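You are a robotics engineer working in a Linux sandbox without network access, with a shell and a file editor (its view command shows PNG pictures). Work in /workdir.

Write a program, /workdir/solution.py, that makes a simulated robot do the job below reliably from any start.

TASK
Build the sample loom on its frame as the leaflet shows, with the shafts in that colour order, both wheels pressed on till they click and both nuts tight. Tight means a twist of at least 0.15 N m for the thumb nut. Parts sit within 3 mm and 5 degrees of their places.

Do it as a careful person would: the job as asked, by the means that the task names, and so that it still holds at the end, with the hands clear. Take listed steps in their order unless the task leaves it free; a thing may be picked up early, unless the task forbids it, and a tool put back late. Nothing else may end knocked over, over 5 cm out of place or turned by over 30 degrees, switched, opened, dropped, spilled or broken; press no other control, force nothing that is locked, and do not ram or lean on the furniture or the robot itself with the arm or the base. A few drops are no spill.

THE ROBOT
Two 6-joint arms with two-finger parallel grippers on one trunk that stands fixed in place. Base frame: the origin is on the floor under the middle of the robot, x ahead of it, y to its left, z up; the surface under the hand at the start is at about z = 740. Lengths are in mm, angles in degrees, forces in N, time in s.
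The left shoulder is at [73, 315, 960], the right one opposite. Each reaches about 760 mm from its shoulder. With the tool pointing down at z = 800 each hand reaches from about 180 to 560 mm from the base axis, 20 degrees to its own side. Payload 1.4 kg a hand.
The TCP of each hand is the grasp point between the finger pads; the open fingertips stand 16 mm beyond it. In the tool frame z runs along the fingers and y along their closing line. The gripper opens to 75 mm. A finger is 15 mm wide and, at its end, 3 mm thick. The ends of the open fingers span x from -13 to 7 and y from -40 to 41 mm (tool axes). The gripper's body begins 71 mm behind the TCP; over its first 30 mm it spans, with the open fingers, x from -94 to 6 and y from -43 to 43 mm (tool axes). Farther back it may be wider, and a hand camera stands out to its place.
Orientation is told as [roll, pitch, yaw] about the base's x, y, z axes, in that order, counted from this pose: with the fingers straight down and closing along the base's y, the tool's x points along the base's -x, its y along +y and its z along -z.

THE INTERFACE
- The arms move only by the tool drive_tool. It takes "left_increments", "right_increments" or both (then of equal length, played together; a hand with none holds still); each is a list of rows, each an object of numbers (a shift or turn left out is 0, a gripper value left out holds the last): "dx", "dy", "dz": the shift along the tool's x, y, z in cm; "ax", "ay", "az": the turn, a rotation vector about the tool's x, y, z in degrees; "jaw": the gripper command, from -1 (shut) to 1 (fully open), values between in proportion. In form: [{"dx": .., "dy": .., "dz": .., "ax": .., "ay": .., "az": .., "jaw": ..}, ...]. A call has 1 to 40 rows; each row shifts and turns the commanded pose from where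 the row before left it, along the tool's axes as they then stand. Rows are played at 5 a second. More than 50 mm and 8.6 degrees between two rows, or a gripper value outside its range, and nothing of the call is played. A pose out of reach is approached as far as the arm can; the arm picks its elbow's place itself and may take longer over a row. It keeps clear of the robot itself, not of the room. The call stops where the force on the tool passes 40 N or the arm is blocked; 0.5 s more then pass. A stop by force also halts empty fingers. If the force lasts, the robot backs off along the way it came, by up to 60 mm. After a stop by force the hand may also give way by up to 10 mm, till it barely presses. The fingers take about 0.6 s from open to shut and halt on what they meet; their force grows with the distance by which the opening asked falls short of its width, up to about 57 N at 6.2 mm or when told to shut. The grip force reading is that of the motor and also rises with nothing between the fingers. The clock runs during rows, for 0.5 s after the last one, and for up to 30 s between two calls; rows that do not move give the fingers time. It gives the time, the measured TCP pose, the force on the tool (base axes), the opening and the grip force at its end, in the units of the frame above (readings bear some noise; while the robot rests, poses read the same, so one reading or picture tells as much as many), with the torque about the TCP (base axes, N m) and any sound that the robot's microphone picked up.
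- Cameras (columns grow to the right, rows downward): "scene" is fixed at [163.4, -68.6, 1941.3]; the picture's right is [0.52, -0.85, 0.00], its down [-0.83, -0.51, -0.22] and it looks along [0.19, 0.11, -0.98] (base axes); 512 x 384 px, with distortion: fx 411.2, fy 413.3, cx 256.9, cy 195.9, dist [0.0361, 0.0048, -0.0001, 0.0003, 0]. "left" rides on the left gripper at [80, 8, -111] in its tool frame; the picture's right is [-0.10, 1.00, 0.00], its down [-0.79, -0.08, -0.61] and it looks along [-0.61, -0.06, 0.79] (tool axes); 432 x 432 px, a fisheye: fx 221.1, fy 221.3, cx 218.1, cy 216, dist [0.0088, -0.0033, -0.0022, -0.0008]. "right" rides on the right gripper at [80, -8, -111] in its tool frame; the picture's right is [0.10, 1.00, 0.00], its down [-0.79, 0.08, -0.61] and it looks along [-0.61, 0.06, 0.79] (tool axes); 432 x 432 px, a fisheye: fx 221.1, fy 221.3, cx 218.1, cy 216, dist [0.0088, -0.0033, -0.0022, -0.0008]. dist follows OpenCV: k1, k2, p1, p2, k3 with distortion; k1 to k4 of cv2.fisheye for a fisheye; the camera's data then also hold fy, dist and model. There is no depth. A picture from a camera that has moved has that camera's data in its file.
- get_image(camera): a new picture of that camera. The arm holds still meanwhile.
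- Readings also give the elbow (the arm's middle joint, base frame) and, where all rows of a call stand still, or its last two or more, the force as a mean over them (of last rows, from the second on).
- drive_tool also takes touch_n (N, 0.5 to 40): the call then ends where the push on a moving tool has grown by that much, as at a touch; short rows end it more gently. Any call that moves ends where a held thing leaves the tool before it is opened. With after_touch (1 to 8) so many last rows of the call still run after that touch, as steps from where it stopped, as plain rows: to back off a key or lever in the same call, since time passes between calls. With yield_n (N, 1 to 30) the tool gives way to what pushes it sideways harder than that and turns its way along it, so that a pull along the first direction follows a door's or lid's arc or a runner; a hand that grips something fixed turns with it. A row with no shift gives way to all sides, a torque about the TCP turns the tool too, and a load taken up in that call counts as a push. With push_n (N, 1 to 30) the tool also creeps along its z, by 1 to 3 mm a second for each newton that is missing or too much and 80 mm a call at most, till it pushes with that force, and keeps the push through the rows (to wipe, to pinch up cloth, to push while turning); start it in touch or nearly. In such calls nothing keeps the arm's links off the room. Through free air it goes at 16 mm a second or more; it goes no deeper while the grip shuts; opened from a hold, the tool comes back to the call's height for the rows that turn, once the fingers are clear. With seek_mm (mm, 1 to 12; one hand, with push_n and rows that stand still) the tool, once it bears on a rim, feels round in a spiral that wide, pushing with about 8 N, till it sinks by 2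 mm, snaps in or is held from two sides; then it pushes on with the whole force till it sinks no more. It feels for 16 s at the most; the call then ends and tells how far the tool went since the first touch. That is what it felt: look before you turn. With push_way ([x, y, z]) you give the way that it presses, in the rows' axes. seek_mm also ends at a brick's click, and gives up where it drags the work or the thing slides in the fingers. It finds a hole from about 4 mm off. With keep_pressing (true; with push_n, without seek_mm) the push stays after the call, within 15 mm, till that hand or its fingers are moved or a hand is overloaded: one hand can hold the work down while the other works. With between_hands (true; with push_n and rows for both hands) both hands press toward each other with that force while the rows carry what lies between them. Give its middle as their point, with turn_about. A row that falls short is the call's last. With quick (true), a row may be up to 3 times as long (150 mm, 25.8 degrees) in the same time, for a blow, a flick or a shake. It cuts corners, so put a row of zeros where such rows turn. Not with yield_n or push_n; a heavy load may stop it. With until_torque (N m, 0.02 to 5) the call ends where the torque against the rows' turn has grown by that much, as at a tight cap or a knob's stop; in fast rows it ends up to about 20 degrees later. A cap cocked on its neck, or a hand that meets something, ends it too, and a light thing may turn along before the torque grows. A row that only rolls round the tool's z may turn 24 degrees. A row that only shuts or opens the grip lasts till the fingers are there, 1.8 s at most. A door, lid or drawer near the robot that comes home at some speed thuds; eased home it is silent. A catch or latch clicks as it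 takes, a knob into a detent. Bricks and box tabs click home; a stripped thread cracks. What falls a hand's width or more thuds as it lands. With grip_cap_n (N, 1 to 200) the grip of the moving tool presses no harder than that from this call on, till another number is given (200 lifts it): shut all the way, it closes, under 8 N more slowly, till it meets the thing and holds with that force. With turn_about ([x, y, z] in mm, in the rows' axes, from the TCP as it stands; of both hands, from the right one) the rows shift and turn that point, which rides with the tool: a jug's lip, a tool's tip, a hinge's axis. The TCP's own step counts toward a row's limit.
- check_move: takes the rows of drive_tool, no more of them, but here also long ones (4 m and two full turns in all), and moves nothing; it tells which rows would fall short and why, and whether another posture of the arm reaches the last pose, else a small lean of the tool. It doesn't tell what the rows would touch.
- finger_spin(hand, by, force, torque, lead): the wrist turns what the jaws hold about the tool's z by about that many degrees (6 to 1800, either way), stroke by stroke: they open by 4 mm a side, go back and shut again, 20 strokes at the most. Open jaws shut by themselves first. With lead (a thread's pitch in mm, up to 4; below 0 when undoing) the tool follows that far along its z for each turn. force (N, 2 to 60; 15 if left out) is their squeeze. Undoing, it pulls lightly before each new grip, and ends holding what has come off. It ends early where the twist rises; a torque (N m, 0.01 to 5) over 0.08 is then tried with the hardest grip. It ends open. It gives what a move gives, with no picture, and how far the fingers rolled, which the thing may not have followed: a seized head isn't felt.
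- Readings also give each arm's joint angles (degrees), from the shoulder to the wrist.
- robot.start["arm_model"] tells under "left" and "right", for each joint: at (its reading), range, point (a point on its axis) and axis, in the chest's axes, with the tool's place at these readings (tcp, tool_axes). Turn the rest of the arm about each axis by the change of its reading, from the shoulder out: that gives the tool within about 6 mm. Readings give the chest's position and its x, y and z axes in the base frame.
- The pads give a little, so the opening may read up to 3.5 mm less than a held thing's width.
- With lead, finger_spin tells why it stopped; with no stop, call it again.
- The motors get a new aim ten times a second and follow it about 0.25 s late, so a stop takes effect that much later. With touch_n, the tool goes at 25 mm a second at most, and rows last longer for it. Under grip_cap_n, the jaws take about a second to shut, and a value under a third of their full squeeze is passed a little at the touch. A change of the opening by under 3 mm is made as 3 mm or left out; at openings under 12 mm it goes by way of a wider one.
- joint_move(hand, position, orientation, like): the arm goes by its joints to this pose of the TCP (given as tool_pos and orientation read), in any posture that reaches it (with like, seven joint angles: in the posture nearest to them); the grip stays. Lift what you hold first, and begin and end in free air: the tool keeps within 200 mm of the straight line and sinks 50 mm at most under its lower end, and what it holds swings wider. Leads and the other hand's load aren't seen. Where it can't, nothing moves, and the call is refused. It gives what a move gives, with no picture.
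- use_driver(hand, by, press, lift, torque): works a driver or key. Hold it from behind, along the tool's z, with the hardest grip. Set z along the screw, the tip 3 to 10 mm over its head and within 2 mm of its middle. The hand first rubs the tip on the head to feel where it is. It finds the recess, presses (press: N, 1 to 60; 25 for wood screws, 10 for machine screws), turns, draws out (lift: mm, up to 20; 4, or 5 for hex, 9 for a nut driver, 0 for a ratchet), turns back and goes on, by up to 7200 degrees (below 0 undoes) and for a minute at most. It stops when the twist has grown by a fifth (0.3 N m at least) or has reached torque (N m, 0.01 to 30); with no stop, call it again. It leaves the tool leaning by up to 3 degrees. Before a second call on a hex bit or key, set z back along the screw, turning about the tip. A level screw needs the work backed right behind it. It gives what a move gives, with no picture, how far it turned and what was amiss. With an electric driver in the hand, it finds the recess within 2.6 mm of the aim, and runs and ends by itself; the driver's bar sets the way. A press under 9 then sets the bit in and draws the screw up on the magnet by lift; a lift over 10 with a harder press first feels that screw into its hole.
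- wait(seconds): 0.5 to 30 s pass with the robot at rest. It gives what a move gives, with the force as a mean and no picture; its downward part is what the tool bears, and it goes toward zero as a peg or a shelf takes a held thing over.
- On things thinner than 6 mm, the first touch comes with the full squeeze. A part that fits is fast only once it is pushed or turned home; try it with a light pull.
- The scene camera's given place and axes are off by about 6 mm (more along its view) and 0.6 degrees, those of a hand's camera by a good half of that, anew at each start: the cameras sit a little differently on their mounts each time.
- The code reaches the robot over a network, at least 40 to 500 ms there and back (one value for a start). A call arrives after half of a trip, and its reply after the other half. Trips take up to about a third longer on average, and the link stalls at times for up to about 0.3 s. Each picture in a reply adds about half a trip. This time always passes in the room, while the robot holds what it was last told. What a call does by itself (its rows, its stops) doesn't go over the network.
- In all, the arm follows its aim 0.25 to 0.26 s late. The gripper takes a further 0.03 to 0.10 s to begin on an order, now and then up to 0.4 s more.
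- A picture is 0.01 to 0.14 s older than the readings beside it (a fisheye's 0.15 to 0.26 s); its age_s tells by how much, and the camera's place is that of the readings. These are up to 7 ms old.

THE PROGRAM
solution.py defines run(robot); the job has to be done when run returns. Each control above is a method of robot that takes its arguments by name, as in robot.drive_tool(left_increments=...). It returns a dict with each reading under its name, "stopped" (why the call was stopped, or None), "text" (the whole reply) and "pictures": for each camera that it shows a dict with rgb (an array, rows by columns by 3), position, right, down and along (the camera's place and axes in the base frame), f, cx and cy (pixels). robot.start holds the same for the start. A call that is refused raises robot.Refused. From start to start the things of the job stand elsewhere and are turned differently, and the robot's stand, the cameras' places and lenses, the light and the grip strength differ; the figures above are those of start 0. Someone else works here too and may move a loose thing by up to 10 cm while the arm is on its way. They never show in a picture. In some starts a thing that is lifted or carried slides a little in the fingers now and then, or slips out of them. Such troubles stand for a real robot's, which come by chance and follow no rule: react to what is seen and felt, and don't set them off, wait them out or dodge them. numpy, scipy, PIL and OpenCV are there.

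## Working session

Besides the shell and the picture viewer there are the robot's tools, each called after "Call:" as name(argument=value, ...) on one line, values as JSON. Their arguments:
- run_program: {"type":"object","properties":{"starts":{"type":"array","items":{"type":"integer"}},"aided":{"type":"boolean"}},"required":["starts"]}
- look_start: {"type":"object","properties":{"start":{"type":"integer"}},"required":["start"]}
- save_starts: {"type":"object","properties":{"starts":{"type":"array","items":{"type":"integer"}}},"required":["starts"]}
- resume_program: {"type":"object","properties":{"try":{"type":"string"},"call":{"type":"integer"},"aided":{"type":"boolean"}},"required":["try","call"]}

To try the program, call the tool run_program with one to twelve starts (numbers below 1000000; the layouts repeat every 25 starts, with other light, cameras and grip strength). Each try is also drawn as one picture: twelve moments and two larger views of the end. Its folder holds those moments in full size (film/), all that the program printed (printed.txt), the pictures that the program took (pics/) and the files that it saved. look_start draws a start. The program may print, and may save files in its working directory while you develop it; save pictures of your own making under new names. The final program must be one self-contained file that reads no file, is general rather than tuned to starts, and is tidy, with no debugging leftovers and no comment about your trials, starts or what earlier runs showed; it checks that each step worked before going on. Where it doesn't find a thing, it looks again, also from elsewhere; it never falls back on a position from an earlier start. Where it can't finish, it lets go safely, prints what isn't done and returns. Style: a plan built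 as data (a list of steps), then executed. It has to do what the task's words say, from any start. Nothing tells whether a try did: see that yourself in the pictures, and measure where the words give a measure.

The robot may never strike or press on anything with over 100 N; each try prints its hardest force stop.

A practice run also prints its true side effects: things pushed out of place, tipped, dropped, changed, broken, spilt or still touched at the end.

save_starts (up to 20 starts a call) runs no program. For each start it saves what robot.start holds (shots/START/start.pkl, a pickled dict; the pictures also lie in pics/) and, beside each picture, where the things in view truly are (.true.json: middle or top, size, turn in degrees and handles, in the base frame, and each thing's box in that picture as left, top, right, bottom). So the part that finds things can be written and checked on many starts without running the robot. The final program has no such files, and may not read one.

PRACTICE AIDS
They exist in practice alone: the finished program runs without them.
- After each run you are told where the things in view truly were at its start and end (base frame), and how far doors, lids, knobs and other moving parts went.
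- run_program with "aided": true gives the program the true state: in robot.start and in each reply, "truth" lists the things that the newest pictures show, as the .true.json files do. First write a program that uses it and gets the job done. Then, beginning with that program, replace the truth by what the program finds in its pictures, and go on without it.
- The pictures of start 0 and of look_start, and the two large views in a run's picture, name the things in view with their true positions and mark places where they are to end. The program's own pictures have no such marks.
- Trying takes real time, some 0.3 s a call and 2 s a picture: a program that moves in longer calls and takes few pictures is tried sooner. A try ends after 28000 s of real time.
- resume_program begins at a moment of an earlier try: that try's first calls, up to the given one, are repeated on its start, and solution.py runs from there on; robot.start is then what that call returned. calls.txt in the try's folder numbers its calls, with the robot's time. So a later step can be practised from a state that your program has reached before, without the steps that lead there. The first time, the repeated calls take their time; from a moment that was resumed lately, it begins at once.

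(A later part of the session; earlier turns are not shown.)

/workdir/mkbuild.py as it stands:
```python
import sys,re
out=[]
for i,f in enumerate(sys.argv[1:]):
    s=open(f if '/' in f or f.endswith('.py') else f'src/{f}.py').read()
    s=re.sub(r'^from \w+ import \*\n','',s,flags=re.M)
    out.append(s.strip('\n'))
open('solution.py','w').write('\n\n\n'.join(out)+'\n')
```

```bash
cd /workdir; ls; wc -l src/*.py; cat mk.sh; cat d7.py
```

```text
a1.py
a2.py
a3.py
a4.py
ba.pkl
ba.py
cam.py
d1.py
d2.py
d3.py
d4.py
d5.py
d6.py
d7.py
dev.py
devrun.py
dims.json
dims2.json
e1.py
e2.py
ec.py
fit.pkl
fitdims.py
lg.sh
mk.sh
mkbuild.py
ortho.py
ov.py
pics
plot.py
pm.py
reach.py
rep.py
runs
sfm.py
sh2.py
sheet.py
shots
solution.py
src
start0
strays.py
t1.py
t10.py
t11.py
t2.py
t3.py
t4.py
t5.py
t6.py
t7.py
t8.py
t9.py
v
zoom.py
zoom2.py
  137 src/arm.py
  159 src/belief.py
  275 src/bench.py
  314 src/build.py
   55 src/geo.py
   55 src/grasps.py
   91 src/hand.py
   55 src/kin.py
   95 src/kit.py
  195 src/plan.py
   59 src/search.py
  124 src/shapes.py
   32 src/steps.py
  118 src/track.py
  129 src/vis.py
 1893 total
python3 mkbuild.py geo kin shapes vis kit belief track hand search arm grasps plan bench steps build "$@"
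def wrench(arm):
    tau=(arm.command-arm.q)*STIFFNESS
    return np.linalg.solve(jacobian(arm.hand,arm.joints).T,tau)
class Exp(Dev):
    def press_on(self,step,arm,tool_at):
        log('keys',list(arm.reply))
        for k in range(3):
            self.work_in(step,arm,tool_at,2.0+k,0.8)
            if self.height(step)<9: break
        self.gauge(step,arm);f0=self.frame.place
        point,_,way=self.contact(step,arm);log('softness',float(arm.softness(point,way)))
        for force in (4,6,8,10,13,16,20,25,30):
            h=self.height(step);q=arm.reach([tool_at(h)])[0]
            arm.follow([arm.aim(q)+arm.strain(q,point,way*force)]*4)
            log('push',force,*self.misses(step),wrench(arm)[:3],np.array(arm.reply[arm.hand+'_mean force']))
            click='click' in arm.reply['text']
            if click or force in(8,16) or self.height(step)<h-2:
                self.frame.loosen(PUSHED/2);self.gauge(step,arm);log('frame moved',offset(f0,self.frame.place)/spread(1,1))
            if click or np.linalg.norm(offset(f0,self.frame.place)[:3])>12: break
        return True
    def sweep(self,arm,axis,grasps,opening):
        best=(0,);bodies=self.bodies(self.nut)
        for g in grasps:
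            A=np.arange(360,0,-10);q,m=arm.solve(np.array([axis@yawed(0,0,0,a)@g for a in A]))
            ok=[mm>4 and clearance(arm_balls(arm.hand,qq,opening),bodies,4)>2.5 for qq,mm in zip(q,m)]
            run=0
            for k in range(72):
                run=run+1 if ok[k%36] else 0
                if run>best[0]: best=(run,g,A[k%36]+10*(run-1),A[k%36])
        return best[1:]
    def turn(self,arm,axis,g,a0,a1,push,step_deg=7,**o):
        J=arm.reach([axis@yawed(0,0,0,a)@g for a in np.linspace(a0,a1,int(abs(a1-a0)/step_deg)+2)])
        head=np.tanh(np.gradient(J,axis=0)/(0.1*DEG));point=inv(g)[:3,3]
        arm.follow([arm.aim(q)+arm.lag()*h+arm.strain(q,point,-axis[:3,2]*push) for q,h in zip(J,head)],**o)
    def screw_on(self,step,arm,tool_at):
        nut=self.nut=arm.load
        self.work_in(step,arm,tool_at,2.0,0.8);self.gauge(step,arm)
        self.work_in(step,arm,tool_at,3.0,1.0);self.gauge(step,arm)
        self.checkpoint('nut on stud')
        return self.screw(step,arm)
    def screw(self,step,arm):
        nut=self.nut=self.parts[step.part]
        def axis(): return self.seat(step,max(self.height(step),0))
        g=inv(nut.value);ax=axis();ax=ax@inv(self.nearest_turn(nut,ax))
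        a=0
        while a>-150 and arm.solve(ax@yawed(0,0,0,a-10)@g)[1]>4 and clearance(arm_balls(arm.hand,arm.solve(ax@yawed(0,0,0,a-10)@g)[0],40),self.bodies(nut),4)>2.5: a-=10
        self.turn(arm,ax,g,0,a,2.0,5);log('first stroke',a,*self.misses(step),wrench(arm));self.gauge(step,arm)
        total=-a
        G=[x for x in grasps_on('nut',nut.shape) if x.tool[2,2]<-0.6 and x.cost<1.0]
        g,a0,a1=self.sweep(arm,axis(),[x.tool for x in G],42);log('sweep',g[:3,3],g[:3,2],a0,a1)
        arm.relax();nut.put(self.frame,inv(self.frame.place)@nut.place,LYING_STILL);self.let_go(arm);self.withdraw(arm)
        self.look([arm,arm.other],nut,[STEADY,spread(3,2)]);log('let go',*self.misses(step))
        self.move(arm,shifted(axis()@yawed(0,0,0,a0)@g,Z*30),42)
        self.look([arm],nut,[STEADY]);arm.glide(axis()@yawed(0,0,0,a0)@g)
        cap=12;tight=0
        for k in range(30):
            ax=axis();arm.set_jaws(0,grip_cap_n=cap);w=arm.opening;gf=arm.reply[arm.hand+'_gripper_force'];p0=inv(ax@yawed(0,0,0,a0)@g)@arm.place
            self.turn(arm,ax,g,a0,a1,1.5);total+=a0-a1
            W=wrench(arm);d=offset(ax@yawed(0,0,0,a1),arm.place@inv(g))/spread(1,1)
            log('stroke',k,total,'w',w,gf,'start',p0[:3,3],'lag',d,'F',W[:3],'T',float(W[5]),np.array(arm.reply[arm.hand+'_torque'])*1000)
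            if W[5]<-220:
                tight+=1;cap=(12,20,30,45,200,200)[min(tight,5)]
            arm.play([arm.q]*2);arm.set_jaws(42)
            if k%2 or tight:
                self.look([arm,arm.other],nut,[spread((0.3,0.3,1.5),0.3)]);log('   nut',*self.misses(step))
            if tight>4 or 'crack' in arm.reply['text']: break
            self.turn(arm,ax,g,a1,a0,0,8)
        self.withdraw(arm);self.checkpoint('screwed');raise Done()
class Done(Exception): pass
def run(robot):
    b=Exp(robot);s=int(os.getcwd().split('start')[-1])
    if s==200: return probe(b)
    names={125:['left post','right post','castle top','left nut'],175:['left post','right post','castle top','left nut'],
           150:['front roller','front wheel'],137:['back roller','back wheel'],136:['front roller','front wheel']}[s]
    try:
        b.find_strays=lambda:b.scene.extend(p for p in b.parts.values() if p not in b.scene)
        b.survey();b.checkpoint('survey')
        b.parts['left nut'],b.parts['right nut']=b.parts['right nut'],b.parts['left nut']
        for n in names: b.carry_out(STEP[n]);b.checkpoint(n)
    except Done: pass
    except Exception:
        log(traceback.format_exc())

def probe(b):
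    L,R=b.arms['left'],b.arms['right'];rng=np.random.default_rng(0);out=[]
    for arm in b.arms.values(): arm.jump(arm.q + np.array([0, 0, -4, -6, 0, 0]) * DEG)
    def tries(kind,n,gap):
        k=0
        while k<n:
            q=rng.uniform(JOINT_MIN+0.1,JOINT_MAX-0.1);T=forward('left',q)
            if T[2,3]<780 or T[0,3]<100 or not -25<gap(q)<25 or L.solve(T)[1]<3 or np.abs(L.solve(T)[0]-q).max()>0.01: continue
            path=np.linspace(L.command,q,41);tools=[forward('left',x) for x in path]
            rows=[dict(zip(("dx","dy","dz","ax","ay","az"),(offset(a,c)/spread(10,1)).tolist())) for a,c in zip(tools,tools[1:])]
            try: t=b.R.robot.check_move(left_increments=rows)['text']
            except Exception as e: t='REF '+str(e)
            out.append((kind,path,R.q.copy(),t));k+=1
        pickle.dump(out,open('probe.pkl','wb'))
    b.park(L);b.park(R);b.move(L,aimed((400,300,1150),0,50))
    tries('body',220,lambda q:min(clearance(arm_balls('left',q,75),[(STAND,np.eye(4))],99),np.linalg.norm(arm_balls('left',q,75)[:,:2]-(60,0),axis=1).min()-70))
    for tool in (aimed((400,-100,900),30,35),aimed((380,0,1050),70,80)):
        b.move(R,tool);tries('arm',110,lambda q:gap_between(arm_balls('left',q,75),balls_of(R),99))
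```

```bash
cd /workdir; cat src/build.py; cat src/steps.py
```

```text
from steps import *

# ---------------------------------------------------------------- taking parts and fitting them
IN_JAWS, SLID, SLID_FAR = spread((1.2, 0.7, 1.2), (0.8, 2.0, 0.8)), spread((0.5, 0.1, 0.5), (0.15, 0.5, 0.15)), spread((6, 0.5, 6), (1, 9, 1))
SEATED = spread((0.5, 0.7, 0.3), (0.3, 0.3, 0.4))


class Builder(Bench):
    def hover(self, step):
        """From the seat back to where the part is lined up (room axes)."""
        clear = 62 if step.part == "castle top" else step.depth + 16
        return -self.frame.place[:3, :3] @ step.way * clear

    def seat(self, step, height=0.0):
        """The part's pose at a height short of its seat, led by where its mates truly are."""
        seat = self.frame.place @ shifted(step.seat, -step.way * height)
        points = apply(seat, [point for point, _ in step.mates])
        led = np.array([point if mate == "frame" else self.lead(mate, point) for point, (_, mate) in zip(points, step.mates)])
        way = self.frame.place[:3, :3] @ step.way
        led -= np.outer((led - points) @ way, way)
        turn = rot(np.cross(unit(points[-1] - points[0]), unit(led[-1] - led[0])))
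        return pose(led.mean(0) + turn @ (seat[:3, 3] - points.mean(0)), turn @ seat[:3, :3])

    def lead(self, name, point):
        """Where a point goes that belongs to a fitted part, given how that part truly sits."""
        nominal = self.frame.place @ SEATS[name]
        return apply(self.parts[name].place @ self.nearest_turn(self.parts[name], nominal) @ inv(nominal), point)

    @staticmethod
    def nearest_turn(part, place):
        """The symmetry of a part that brings it nearest to a pose."""
        turn = part.place[:3, :3].T @ place[:3, :3]
        if part.kind in ROUND_ABOUT:
            axis = ROUND_ABOUT[part.kind]
            *vector, scalar = Rotation.from_matrix(turn).as_quat()
            return pose(turn=rot(axis * 2 * np.arctan2(axis @ vector, scalar)))
        return max((s for s, _ in symmetries(part.kind)), key=lambda s: np.trace(s[:3, :3].T @ turn))

    def off_seat(self, step):
        """The twist from the seat to the part, in the frame's axes."""
        part, seat = self.parts[step.part], self.frame.place @ step.seat
        return np.kron(np.eye(2), step.seat[:3, :3]) @ offset(seat, part.place @ self.nearest_turn(part, seat))

    def access(self, arm, step, grasps=None):
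        """How well an arm can fit a part by these grasps, or by the one it has."""
        part, seat, way = self.parts[step.part], self.seat(step), self.frame.place[:3, :3] @ step.way
        turns = [seat @ yawed(0, 0, 0, a) @ inv(seat) for a in (-35, -70) if step.finish == "screw"]

        def effort(q):
            strain = arm.strain(q, apply(inv(forward(arm.hand, q)), seat[:3, 3]), way * 20)
            within = (q + strain > JOINT_MIN).all() and (q + strain < JOINT_MAX).all()
            return (np.linalg.norm(strain) / (12 * DEG)) ** 2 if within else np.inf

        return Access(arm, part.kind, seat, grasps or [arm.grasp._replace(tool=inv(part.value))],
                      functools.partial(placing_stops, self.hover(step), turns), self.bodies(part),
                      effort if step.finish == "press" else None, 1.0 if grasps else 0.3)

    def chain(self, step):
        """The holds, in order, that take a part from where it is to its seat."""
        part = self.parts[step.part]
        grasps, bodies, direct = grasps_on(part.kind, part.shape), self.bodies(part), []
        placing = [self.access(arm, step, grasps) for arm in self.arms.values()]
        if isinstance(part.parent, Arm):
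            firsts = [Hold(0.0, part.parent, part.parent.grasp._replace(tool=inv(part.value)))]
            if self.access(part.parent, step).holds(0):
                return firsts
        else:
            picking = [Access(arm, part.kind, part.place, grasps, picking_stops, bodies) for arm in self.arms.values()]
            direct = sorted((hold for pair in zip(picking, placing) for hold in direct_hold(*pair)), key=lambda hold: hold.cost)[:1]
            if direct and direct[0].cost < PASS_COST + 2:
                return direct
            firsts = [hold for access in picking for hold in access.holds(1)]
        chains = [direct, relay(part, firsts, [hold for access in placing for hold in access.holds(2)], bodies)]
        if not any(chains):
            raise Trouble("found no way to hold it that reaches its place")
        return min(filter(None, chains), key=lambda chain: sum(hold.cost + PASS_COST for hold in chain))

    def lose(self, part):
        """Give up the belief that a part is held, or lies where it lay."""
        for arm in self.arms.values():
            arm.load = None if arm.load is part else arm.load
        part.put(self.table, inv(self.table.place) @ part.place, ON_SOMETHING)
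        self.scene = [thing for thing in self.scene if thing is not part]

    def holds(self, arm):
        return arm.load is not None and -5 < arm.opening - arm.grasp.width < 3.5

    def check_grip(self, arm):
        if not self.holds(arm):
            raise Trouble(f"the {arm.hand} hand does not hold it (opening {arm.opening:.0f} mm)")

    def find_again(self, part):
        """Look where a part last lay, then round about, lying as it did, then farther and lying in any way."""
        last = inv(self.table.place) @ part.place
        lay = self.lay.get(part, last)
        if np.linalg.norm((last - lay)[:2, 3]) < 60:
            part.put(self.table, lay, LYING_STILL)
            self.scene.append(part)
            if self.confirm(part, None, spread((6, 6, 3), 3)):
                return
            part.put(self.table, last, ON_SOMETHING)
        up = np.eye(3)[np.abs(lay[2, :3]).argmax()]
        if not (self.find(part, 135, stances_of(part, [up * np.sign(up @ lay[2, :3])]), 2)
                or self.find(part, 180, stances_of(part, resting_ups(part)), 3)):
            raise Trouble("did not find it")

    def look_held(self, arm, *helpers, doubt=SLID):
        self.check_grip(arm)
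        return self.look([arm, *helpers], arm.load, [doubt, SLID_FAR], inv(arm.load.value))

    def close_on(self, part, hold):
        """From in front of a part: look, go in and shut the jaws on it. Gives the tool's pose on the part."""
        arm, grasp = hold.arm, hold.grasp

        def tool_at(distance):
            return backed(part.place @ grasp.tool, distance)

        for doubts in ([spread(1, 1), spread(4, 3)], [STEADY, spread(3, 3)]):
            if self.look([arm], part, doubts) < 0.4 and not isinstance(part.parent, Arm):
                self.lose(part)
                raise Trouble("it is not where it was")
            if arm.miss(tool_at(24)) > 4:
                arm.stroke(tool_at(BACK_OFF), tool_at(24), 0.7)
        for _ in range(3):
            arm.stroke(tool_at(38), tool_at(0))
            miss = offset(tool_at(0), arm.place)
            self.note("closing", miss / spread(1, 1), arm.trim / DEG)
            if np.linalg.norm(miss[:3] * (1, 1, 0.7)) < 3.5:
                break
            arm.glide(backed(arm.place, 30))
            arm.stroke(tool_at(BACK_OFF), tool_at(24), 0.7)
        arm.set_jaws(0)
        return nudged(grasp.tool, miss * (1, 0, 1, 0, 1, 0))

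    def attach(self, part, hold, tool):
        part.put(hold.arm, inv(tool), IN_JAWS, tool)
        hold.arm.load, hold.arm.grasp = part, hold.grasp
        self.check_grip(hold.arm)

    def pick(self, part, hold):
        arm, self.lay[part] = hold.arm, inv(self.table.place) @ part.place
        self.park(arm.other)
        self.move(arm, backed(part.place @ hold.grasp.tool), min(hold.grasp.width + JAW_ROOM, 75))
        self.attach(part, hold, self.close_on(part, hold))
        up, skin = self.table.place[:3, 2], apply(part.place, part.shape.skin)
        rise = next((h for h in np.arange(LIFT, 180, 10) if clearance(as_balls(skin + up * h), self.bodies(), 7) > 6), LIFT)
        arm.glide(shifted(arm.place, up * rise))
        self.look_held(arm)

    def let_go(self, arm):
        arm.load = None
        arm.play([arm.command, arm.q, arm.q], min(arm.grasp.width + RELEASE_ROOM, 75))

    def pass_over(self, part, giver, taker):
        place = meeting_place(giver, taker, part.shape, self.bodies())
        if place is None:
            raise Trouble("found no place to pass it from hand to hand")
        self.park(taker.arm)
        self.move(giver.arm, place @ giver.grasp.tool)
        self.look_held(giver.arm)
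        self.move(taker.arm, backed(part.place @ taker.grasp.tool), min(taker.grasp.width + JAW_ROOM, 75))
        self.look_held(giver.arm, taker.arm)
        tool = self.close_on(part, taker)
        if abs(taker.arm.opening - taker.grasp.width) > 5:
            raise Trouble("the second hand missed it")
        self.let_go(giver.arm)
        self.attach(part, taker, tool)
        giver.arm.glide(backed(giver.arm.place, max(BACK_OFF, giver.grasp.depth + 20)))
        self.look_held(taker.arm, giver.arm)

    def fetch(self, step):
        """Get the part into the hand that will fit it."""
        part = self.parts[step.part]
        if part not in self.scene:
            self.find_again(part)
        for _ in range(6):
            chain = self.chain(step)
            self.note("chain", chain)
            if not isinstance(part.parent, Arm):
                self.pick(part, chain[0])
            elif len(chain) == 1:
                return chain[0].arm
            else:
                self.pass_over(part, *chain[:2])
        raise Trouble("could not get a hold on it that suits its place")

    def line_up(self, step, arm):
        """Bring the held part in front of its seat, with the other hand's camera on it; gives its tool pose by height."""
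        part, helper = arm.load, arm.other
        turn = self.access(arm, step).best(0)[1]

        def tool_at(height):
            return self.seat(step, height) @ turn @ inv(part.value)

        self.park(helper)
        self.move(arm, tool_at(np.linalg.norm(self.hover(step)) + 10))
        self.look_held(arm)
        arm.glide(tool_at(step.depth + 8))
        self.move(helper, self.viewpoint(helper, part, [point for point, _ in step.mates], self.frame), 75)
        return tool_at

    def misses(self, step):
        """For each mating point: how far it is beside its way in, and how far short of its seat (frame axes)."""
        part = self.parts[step.part]
        points, seat = [point for point, _ in step.mates], self.seat(step)
        now = apply(part.place @ self.nearest_turn(part, seat), points)
        heights = (apply(seat, points) - now) @ self.frame.place[:3, :3] @ step.way
        wanted = apply(self.seat(step, np.clip(heights.mean(), 0, step.depth)), points)
        aside = (now - wanted) @ self.frame.place[:3, :3]
        return aside - np.outer(aside @ step.way, step.way), heights

    def height(self, step):
        return self.misses(step)[1].max()

    def gauge(self, step, arm, doubt=SLID):
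        self.look_held(arm, arm.other, doubt=doubt)
        aside, heights = self.misses(step)
        self.note("   at", aside[:, :2] if step.way[2] else aside, heights, arm.trim / DEG)
        return np.linalg.norm(aside, axis=1).max(), heights

    def enter(self, step, arm, tool_at, scatter):
        """Rehearse the stroke just short of the way in, then carry it through, shifted by the scatter."""
        mouth, arm.trim = step.depth, np.zeros(6)
        for learn in (0.7, 0.5, 0.4):
            arm.stroke(tool_at(mouth + 29), tool_at(mouth + 7), learn)
            aside, heights = self.gauge(step, arm, STEADY)
            if aside < 1.8 and np.ptp(heights) < 3:
                break
        through = {"roller": 18, "nut": 4}.get(arm.load.kind, 9)
        arm.stroke(nudged(tool_at(mouth + 25), scatter), nudged(tool_at(mouth - through), scatter))
        self.note("entered", *self.misses(step))

    def contact(self, step, arm):
        """Where the held part meets its mates (tool axes), how far apart they are from there, and its way home (room axes)."""
        points = apply(arm.load.value @ self.nearest_turn(arm.load, self.seat(step)), [point for point, _ in step.mates])
        return points.mean(0), np.linalg.norm(points[0] - points.mean(0)), self.frame.place[:3, :3] @ step.way

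    def work_in(self, step, arm, tool_at, force, size):
        """Press the part along its way with a force while rocking it about, so that it finds its way in."""
        point, span, way = self.contact(step, arm)
        tool, ahead = tool_at(self.misses(step)[1].mean()), self.frame.place[:3, 0]
        sizes = size * np.r_[0, np.linspace(0.3, 1, 20), 0.5, 0, 0]
        sides = [r * rot(way * 0.8 * k) @ ahead for k, r in enumerate(sizes)]
        spins = [r * np.sin(0.5 * k) * way * (span > 20) for k, r in enumerate(sizes)]
        about = pose(apply(tool, point))
        joints = arm.reach([about @ pose(2 * side, rot(1.5 * spin / max(span, 60))) @ inv(about) @ tool for side, spin in zip(sides, spins)])
        arm.follow([arm.aim(q) + arm.strain(q, point, force * (way + 0.5 * side), 0.4 * force * span * spin)
                    for q, side, spin in zip(joints, sides, spins)])
        self.frame.loosen(PUSHED / 12)
        self.note("worked", force, *self.misses(step))

    def send_home(self, step, arm, tool_at):
        """Lower a part that is at its way in, working it on where it sticks; tells whether it got to its seat."""
        point, _, way = self.contact(step, arm)
        stride, stalls, seen = np.clip(7 * arm.softness(point, way), 14, 50), 0, False
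        for _ in range(24):
            before = self.height(step)
            entered = before < step.depth - 7
            if entered and not stalls:
                arm.glide(tool_at(before - stride if before > stride + 8 else -3 if before < stride else 8), 3.0)
                self.note("glided", *self.misses(step))
            else:
                self.work_in(step, arm, tool_at, 2.0 + stalls, 0.4 if entered else 0.8 + 0.2 * stalls)
            stalls = 0 if self.height(step) < before - 2.5 else stalls + 1
            if self.height(step) < 2.0 or stalls == 3:
                self.gauge(step, arm)
                if self.height(step) < 2.0 or stalls == 3:
                    break
        return self.height(step) < 4.0

    def insert(self, step, arm):
        tool_at, rng = self.line_up(step, arm), np.random.default_rng(int(arm.reply["time_s"]))
        finish = {"press": self.press_on, "screw": self.screw_on}.get(step.finish, self.send_home)
        for attempt in range(3):
            self.enter(step, arm, tool_at, rng.normal(size=6) * spread(0.6, 0.2) * attempt)
            if finish(step, arm, tool_at):
                return
            arm.relax()
            arm.glide(tool_at(step.depth + 12), 4.0)
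        raise Trouble("it would not go in")

    def release(self, step, arm):
        part = arm.load
        arm.relax()
        part.put(self.frame, inv(self.frame.place) @ part.place, LYING_STILL)
        self.let_go(arm)
        self.withdraw(arm)
        self.look([arm, arm.other], part, [STEADY, spread(3, 2)])
        self.note("released", self.off_seat(step) / spread(1, 1))
        part.put(self.frame, step.seat @ inv(self.nearest_turn(part, self.frame.place @ step.seat)), SEATED)

    def fit(self, step):
        arm = self.fetch(step)
        self.insert(step, arm)
        self.release(step, arm)

    def recover(self):
        """After trouble: forget what has left a hand, and draw empty hands back."""
        for arm in self.arms.values():
            if arm.load is not None and not self.holds(arm):
                self.lose(arm.load)
            if arm.load is None and clearance(balls_of(arm, None, 0), self.bodies()) < 14:
                arm.set_jaws(min(max(arm.opening, arm.grasp.width + RELEASE_ROOM if arm.grasp else 0), 75))
                self.withdraw(arm)

    def carry_out(self, step):
        for attempt in range(5):
            try:
                return self.fit(step)
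            except Trouble as trouble:
                self.note("TROUBLE", str(trouble))
                last = trouble
                self.recover()
        raise last
from bench import *

# ---------------------------------------------------------------- the leaflet, as data
# part: what to fit; seat: its pose on the frame; way: the direction in which it goes home; depth: how far it goes in;
# mates: points on the part and what each of them enters; finish: what makes it fast.
Step = collections.namedtuple("Step", "part seat way depth mates finish", defaults=[None])
SIDES = {"left": SIDE_Y, "right": -SIDE_Y}
CASTLE_TOP = RAIL_TOP + POST_HEIGHT


def upright(name, x, tenon):
    return [Step(f"{side} {name}", yawed(x, y, RAIL_TOP, 180 * (y < 0)), -Z, TENON, [((t, 0, -TENON), "frame") for t in both(tenon)])
            for side, y in SIDES.items()]


def across(name, x, z, depth, reach, support):
    return Step(name, yawed(x, 0, z), -Z, depth,
                [((0, np.sign(y) * reach, 0), f"{side} {support}" if support else "frame") for side, y in SIDES.items()])


PLAN = [
    *[across(f"{end} roller", x, AXLE_HEIGHT, 31, 110, None) for end, x in ROLLER_X.items()],
    *[Step(f"{end} wheel", yawed(x, -136, AXLE_HEIGHT), Y, 14, [((0, 9, 0), f"{end} roller")], "press") for end, x in ROLLER_X.items()],
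    *[across(f"{end} beam", BEAM_X[end], CORNER_TOP, 15, SIDE_Y, None) for end in ("back", "front")],
    *upright("post", POST_X, 25),
    *[across(f"{colour} shaft", POST_X + GROOVES[colour], RAIL_TOP, POST_HEIGHT, 106, "post") for colour in ("blue", "green", "yellow", "red")],
    across("castle top", POST_X, CASTLE_TOP, 24, SIDE_Y, "post"),
    *[Step(f"{side} nut", yawed(POST_X, y, CASTLE_TOP + 12), -Z, 12, [((0, 0, 0), f"{side} post")], "screw") for side, y in SIDES.items()],
    *upright("beater arm", ARM_X, 7),
    across("reed", ARM_X, RAIL_TOP, ARM_HEIGHT, 106, "beater arm"),
    across("beater cap", ARM_X, RAIL_TOP + ARM_HEIGHT, 13, 117, "beater arm")]
SEATS = {step.part: step.seat for step in PLAN}
```

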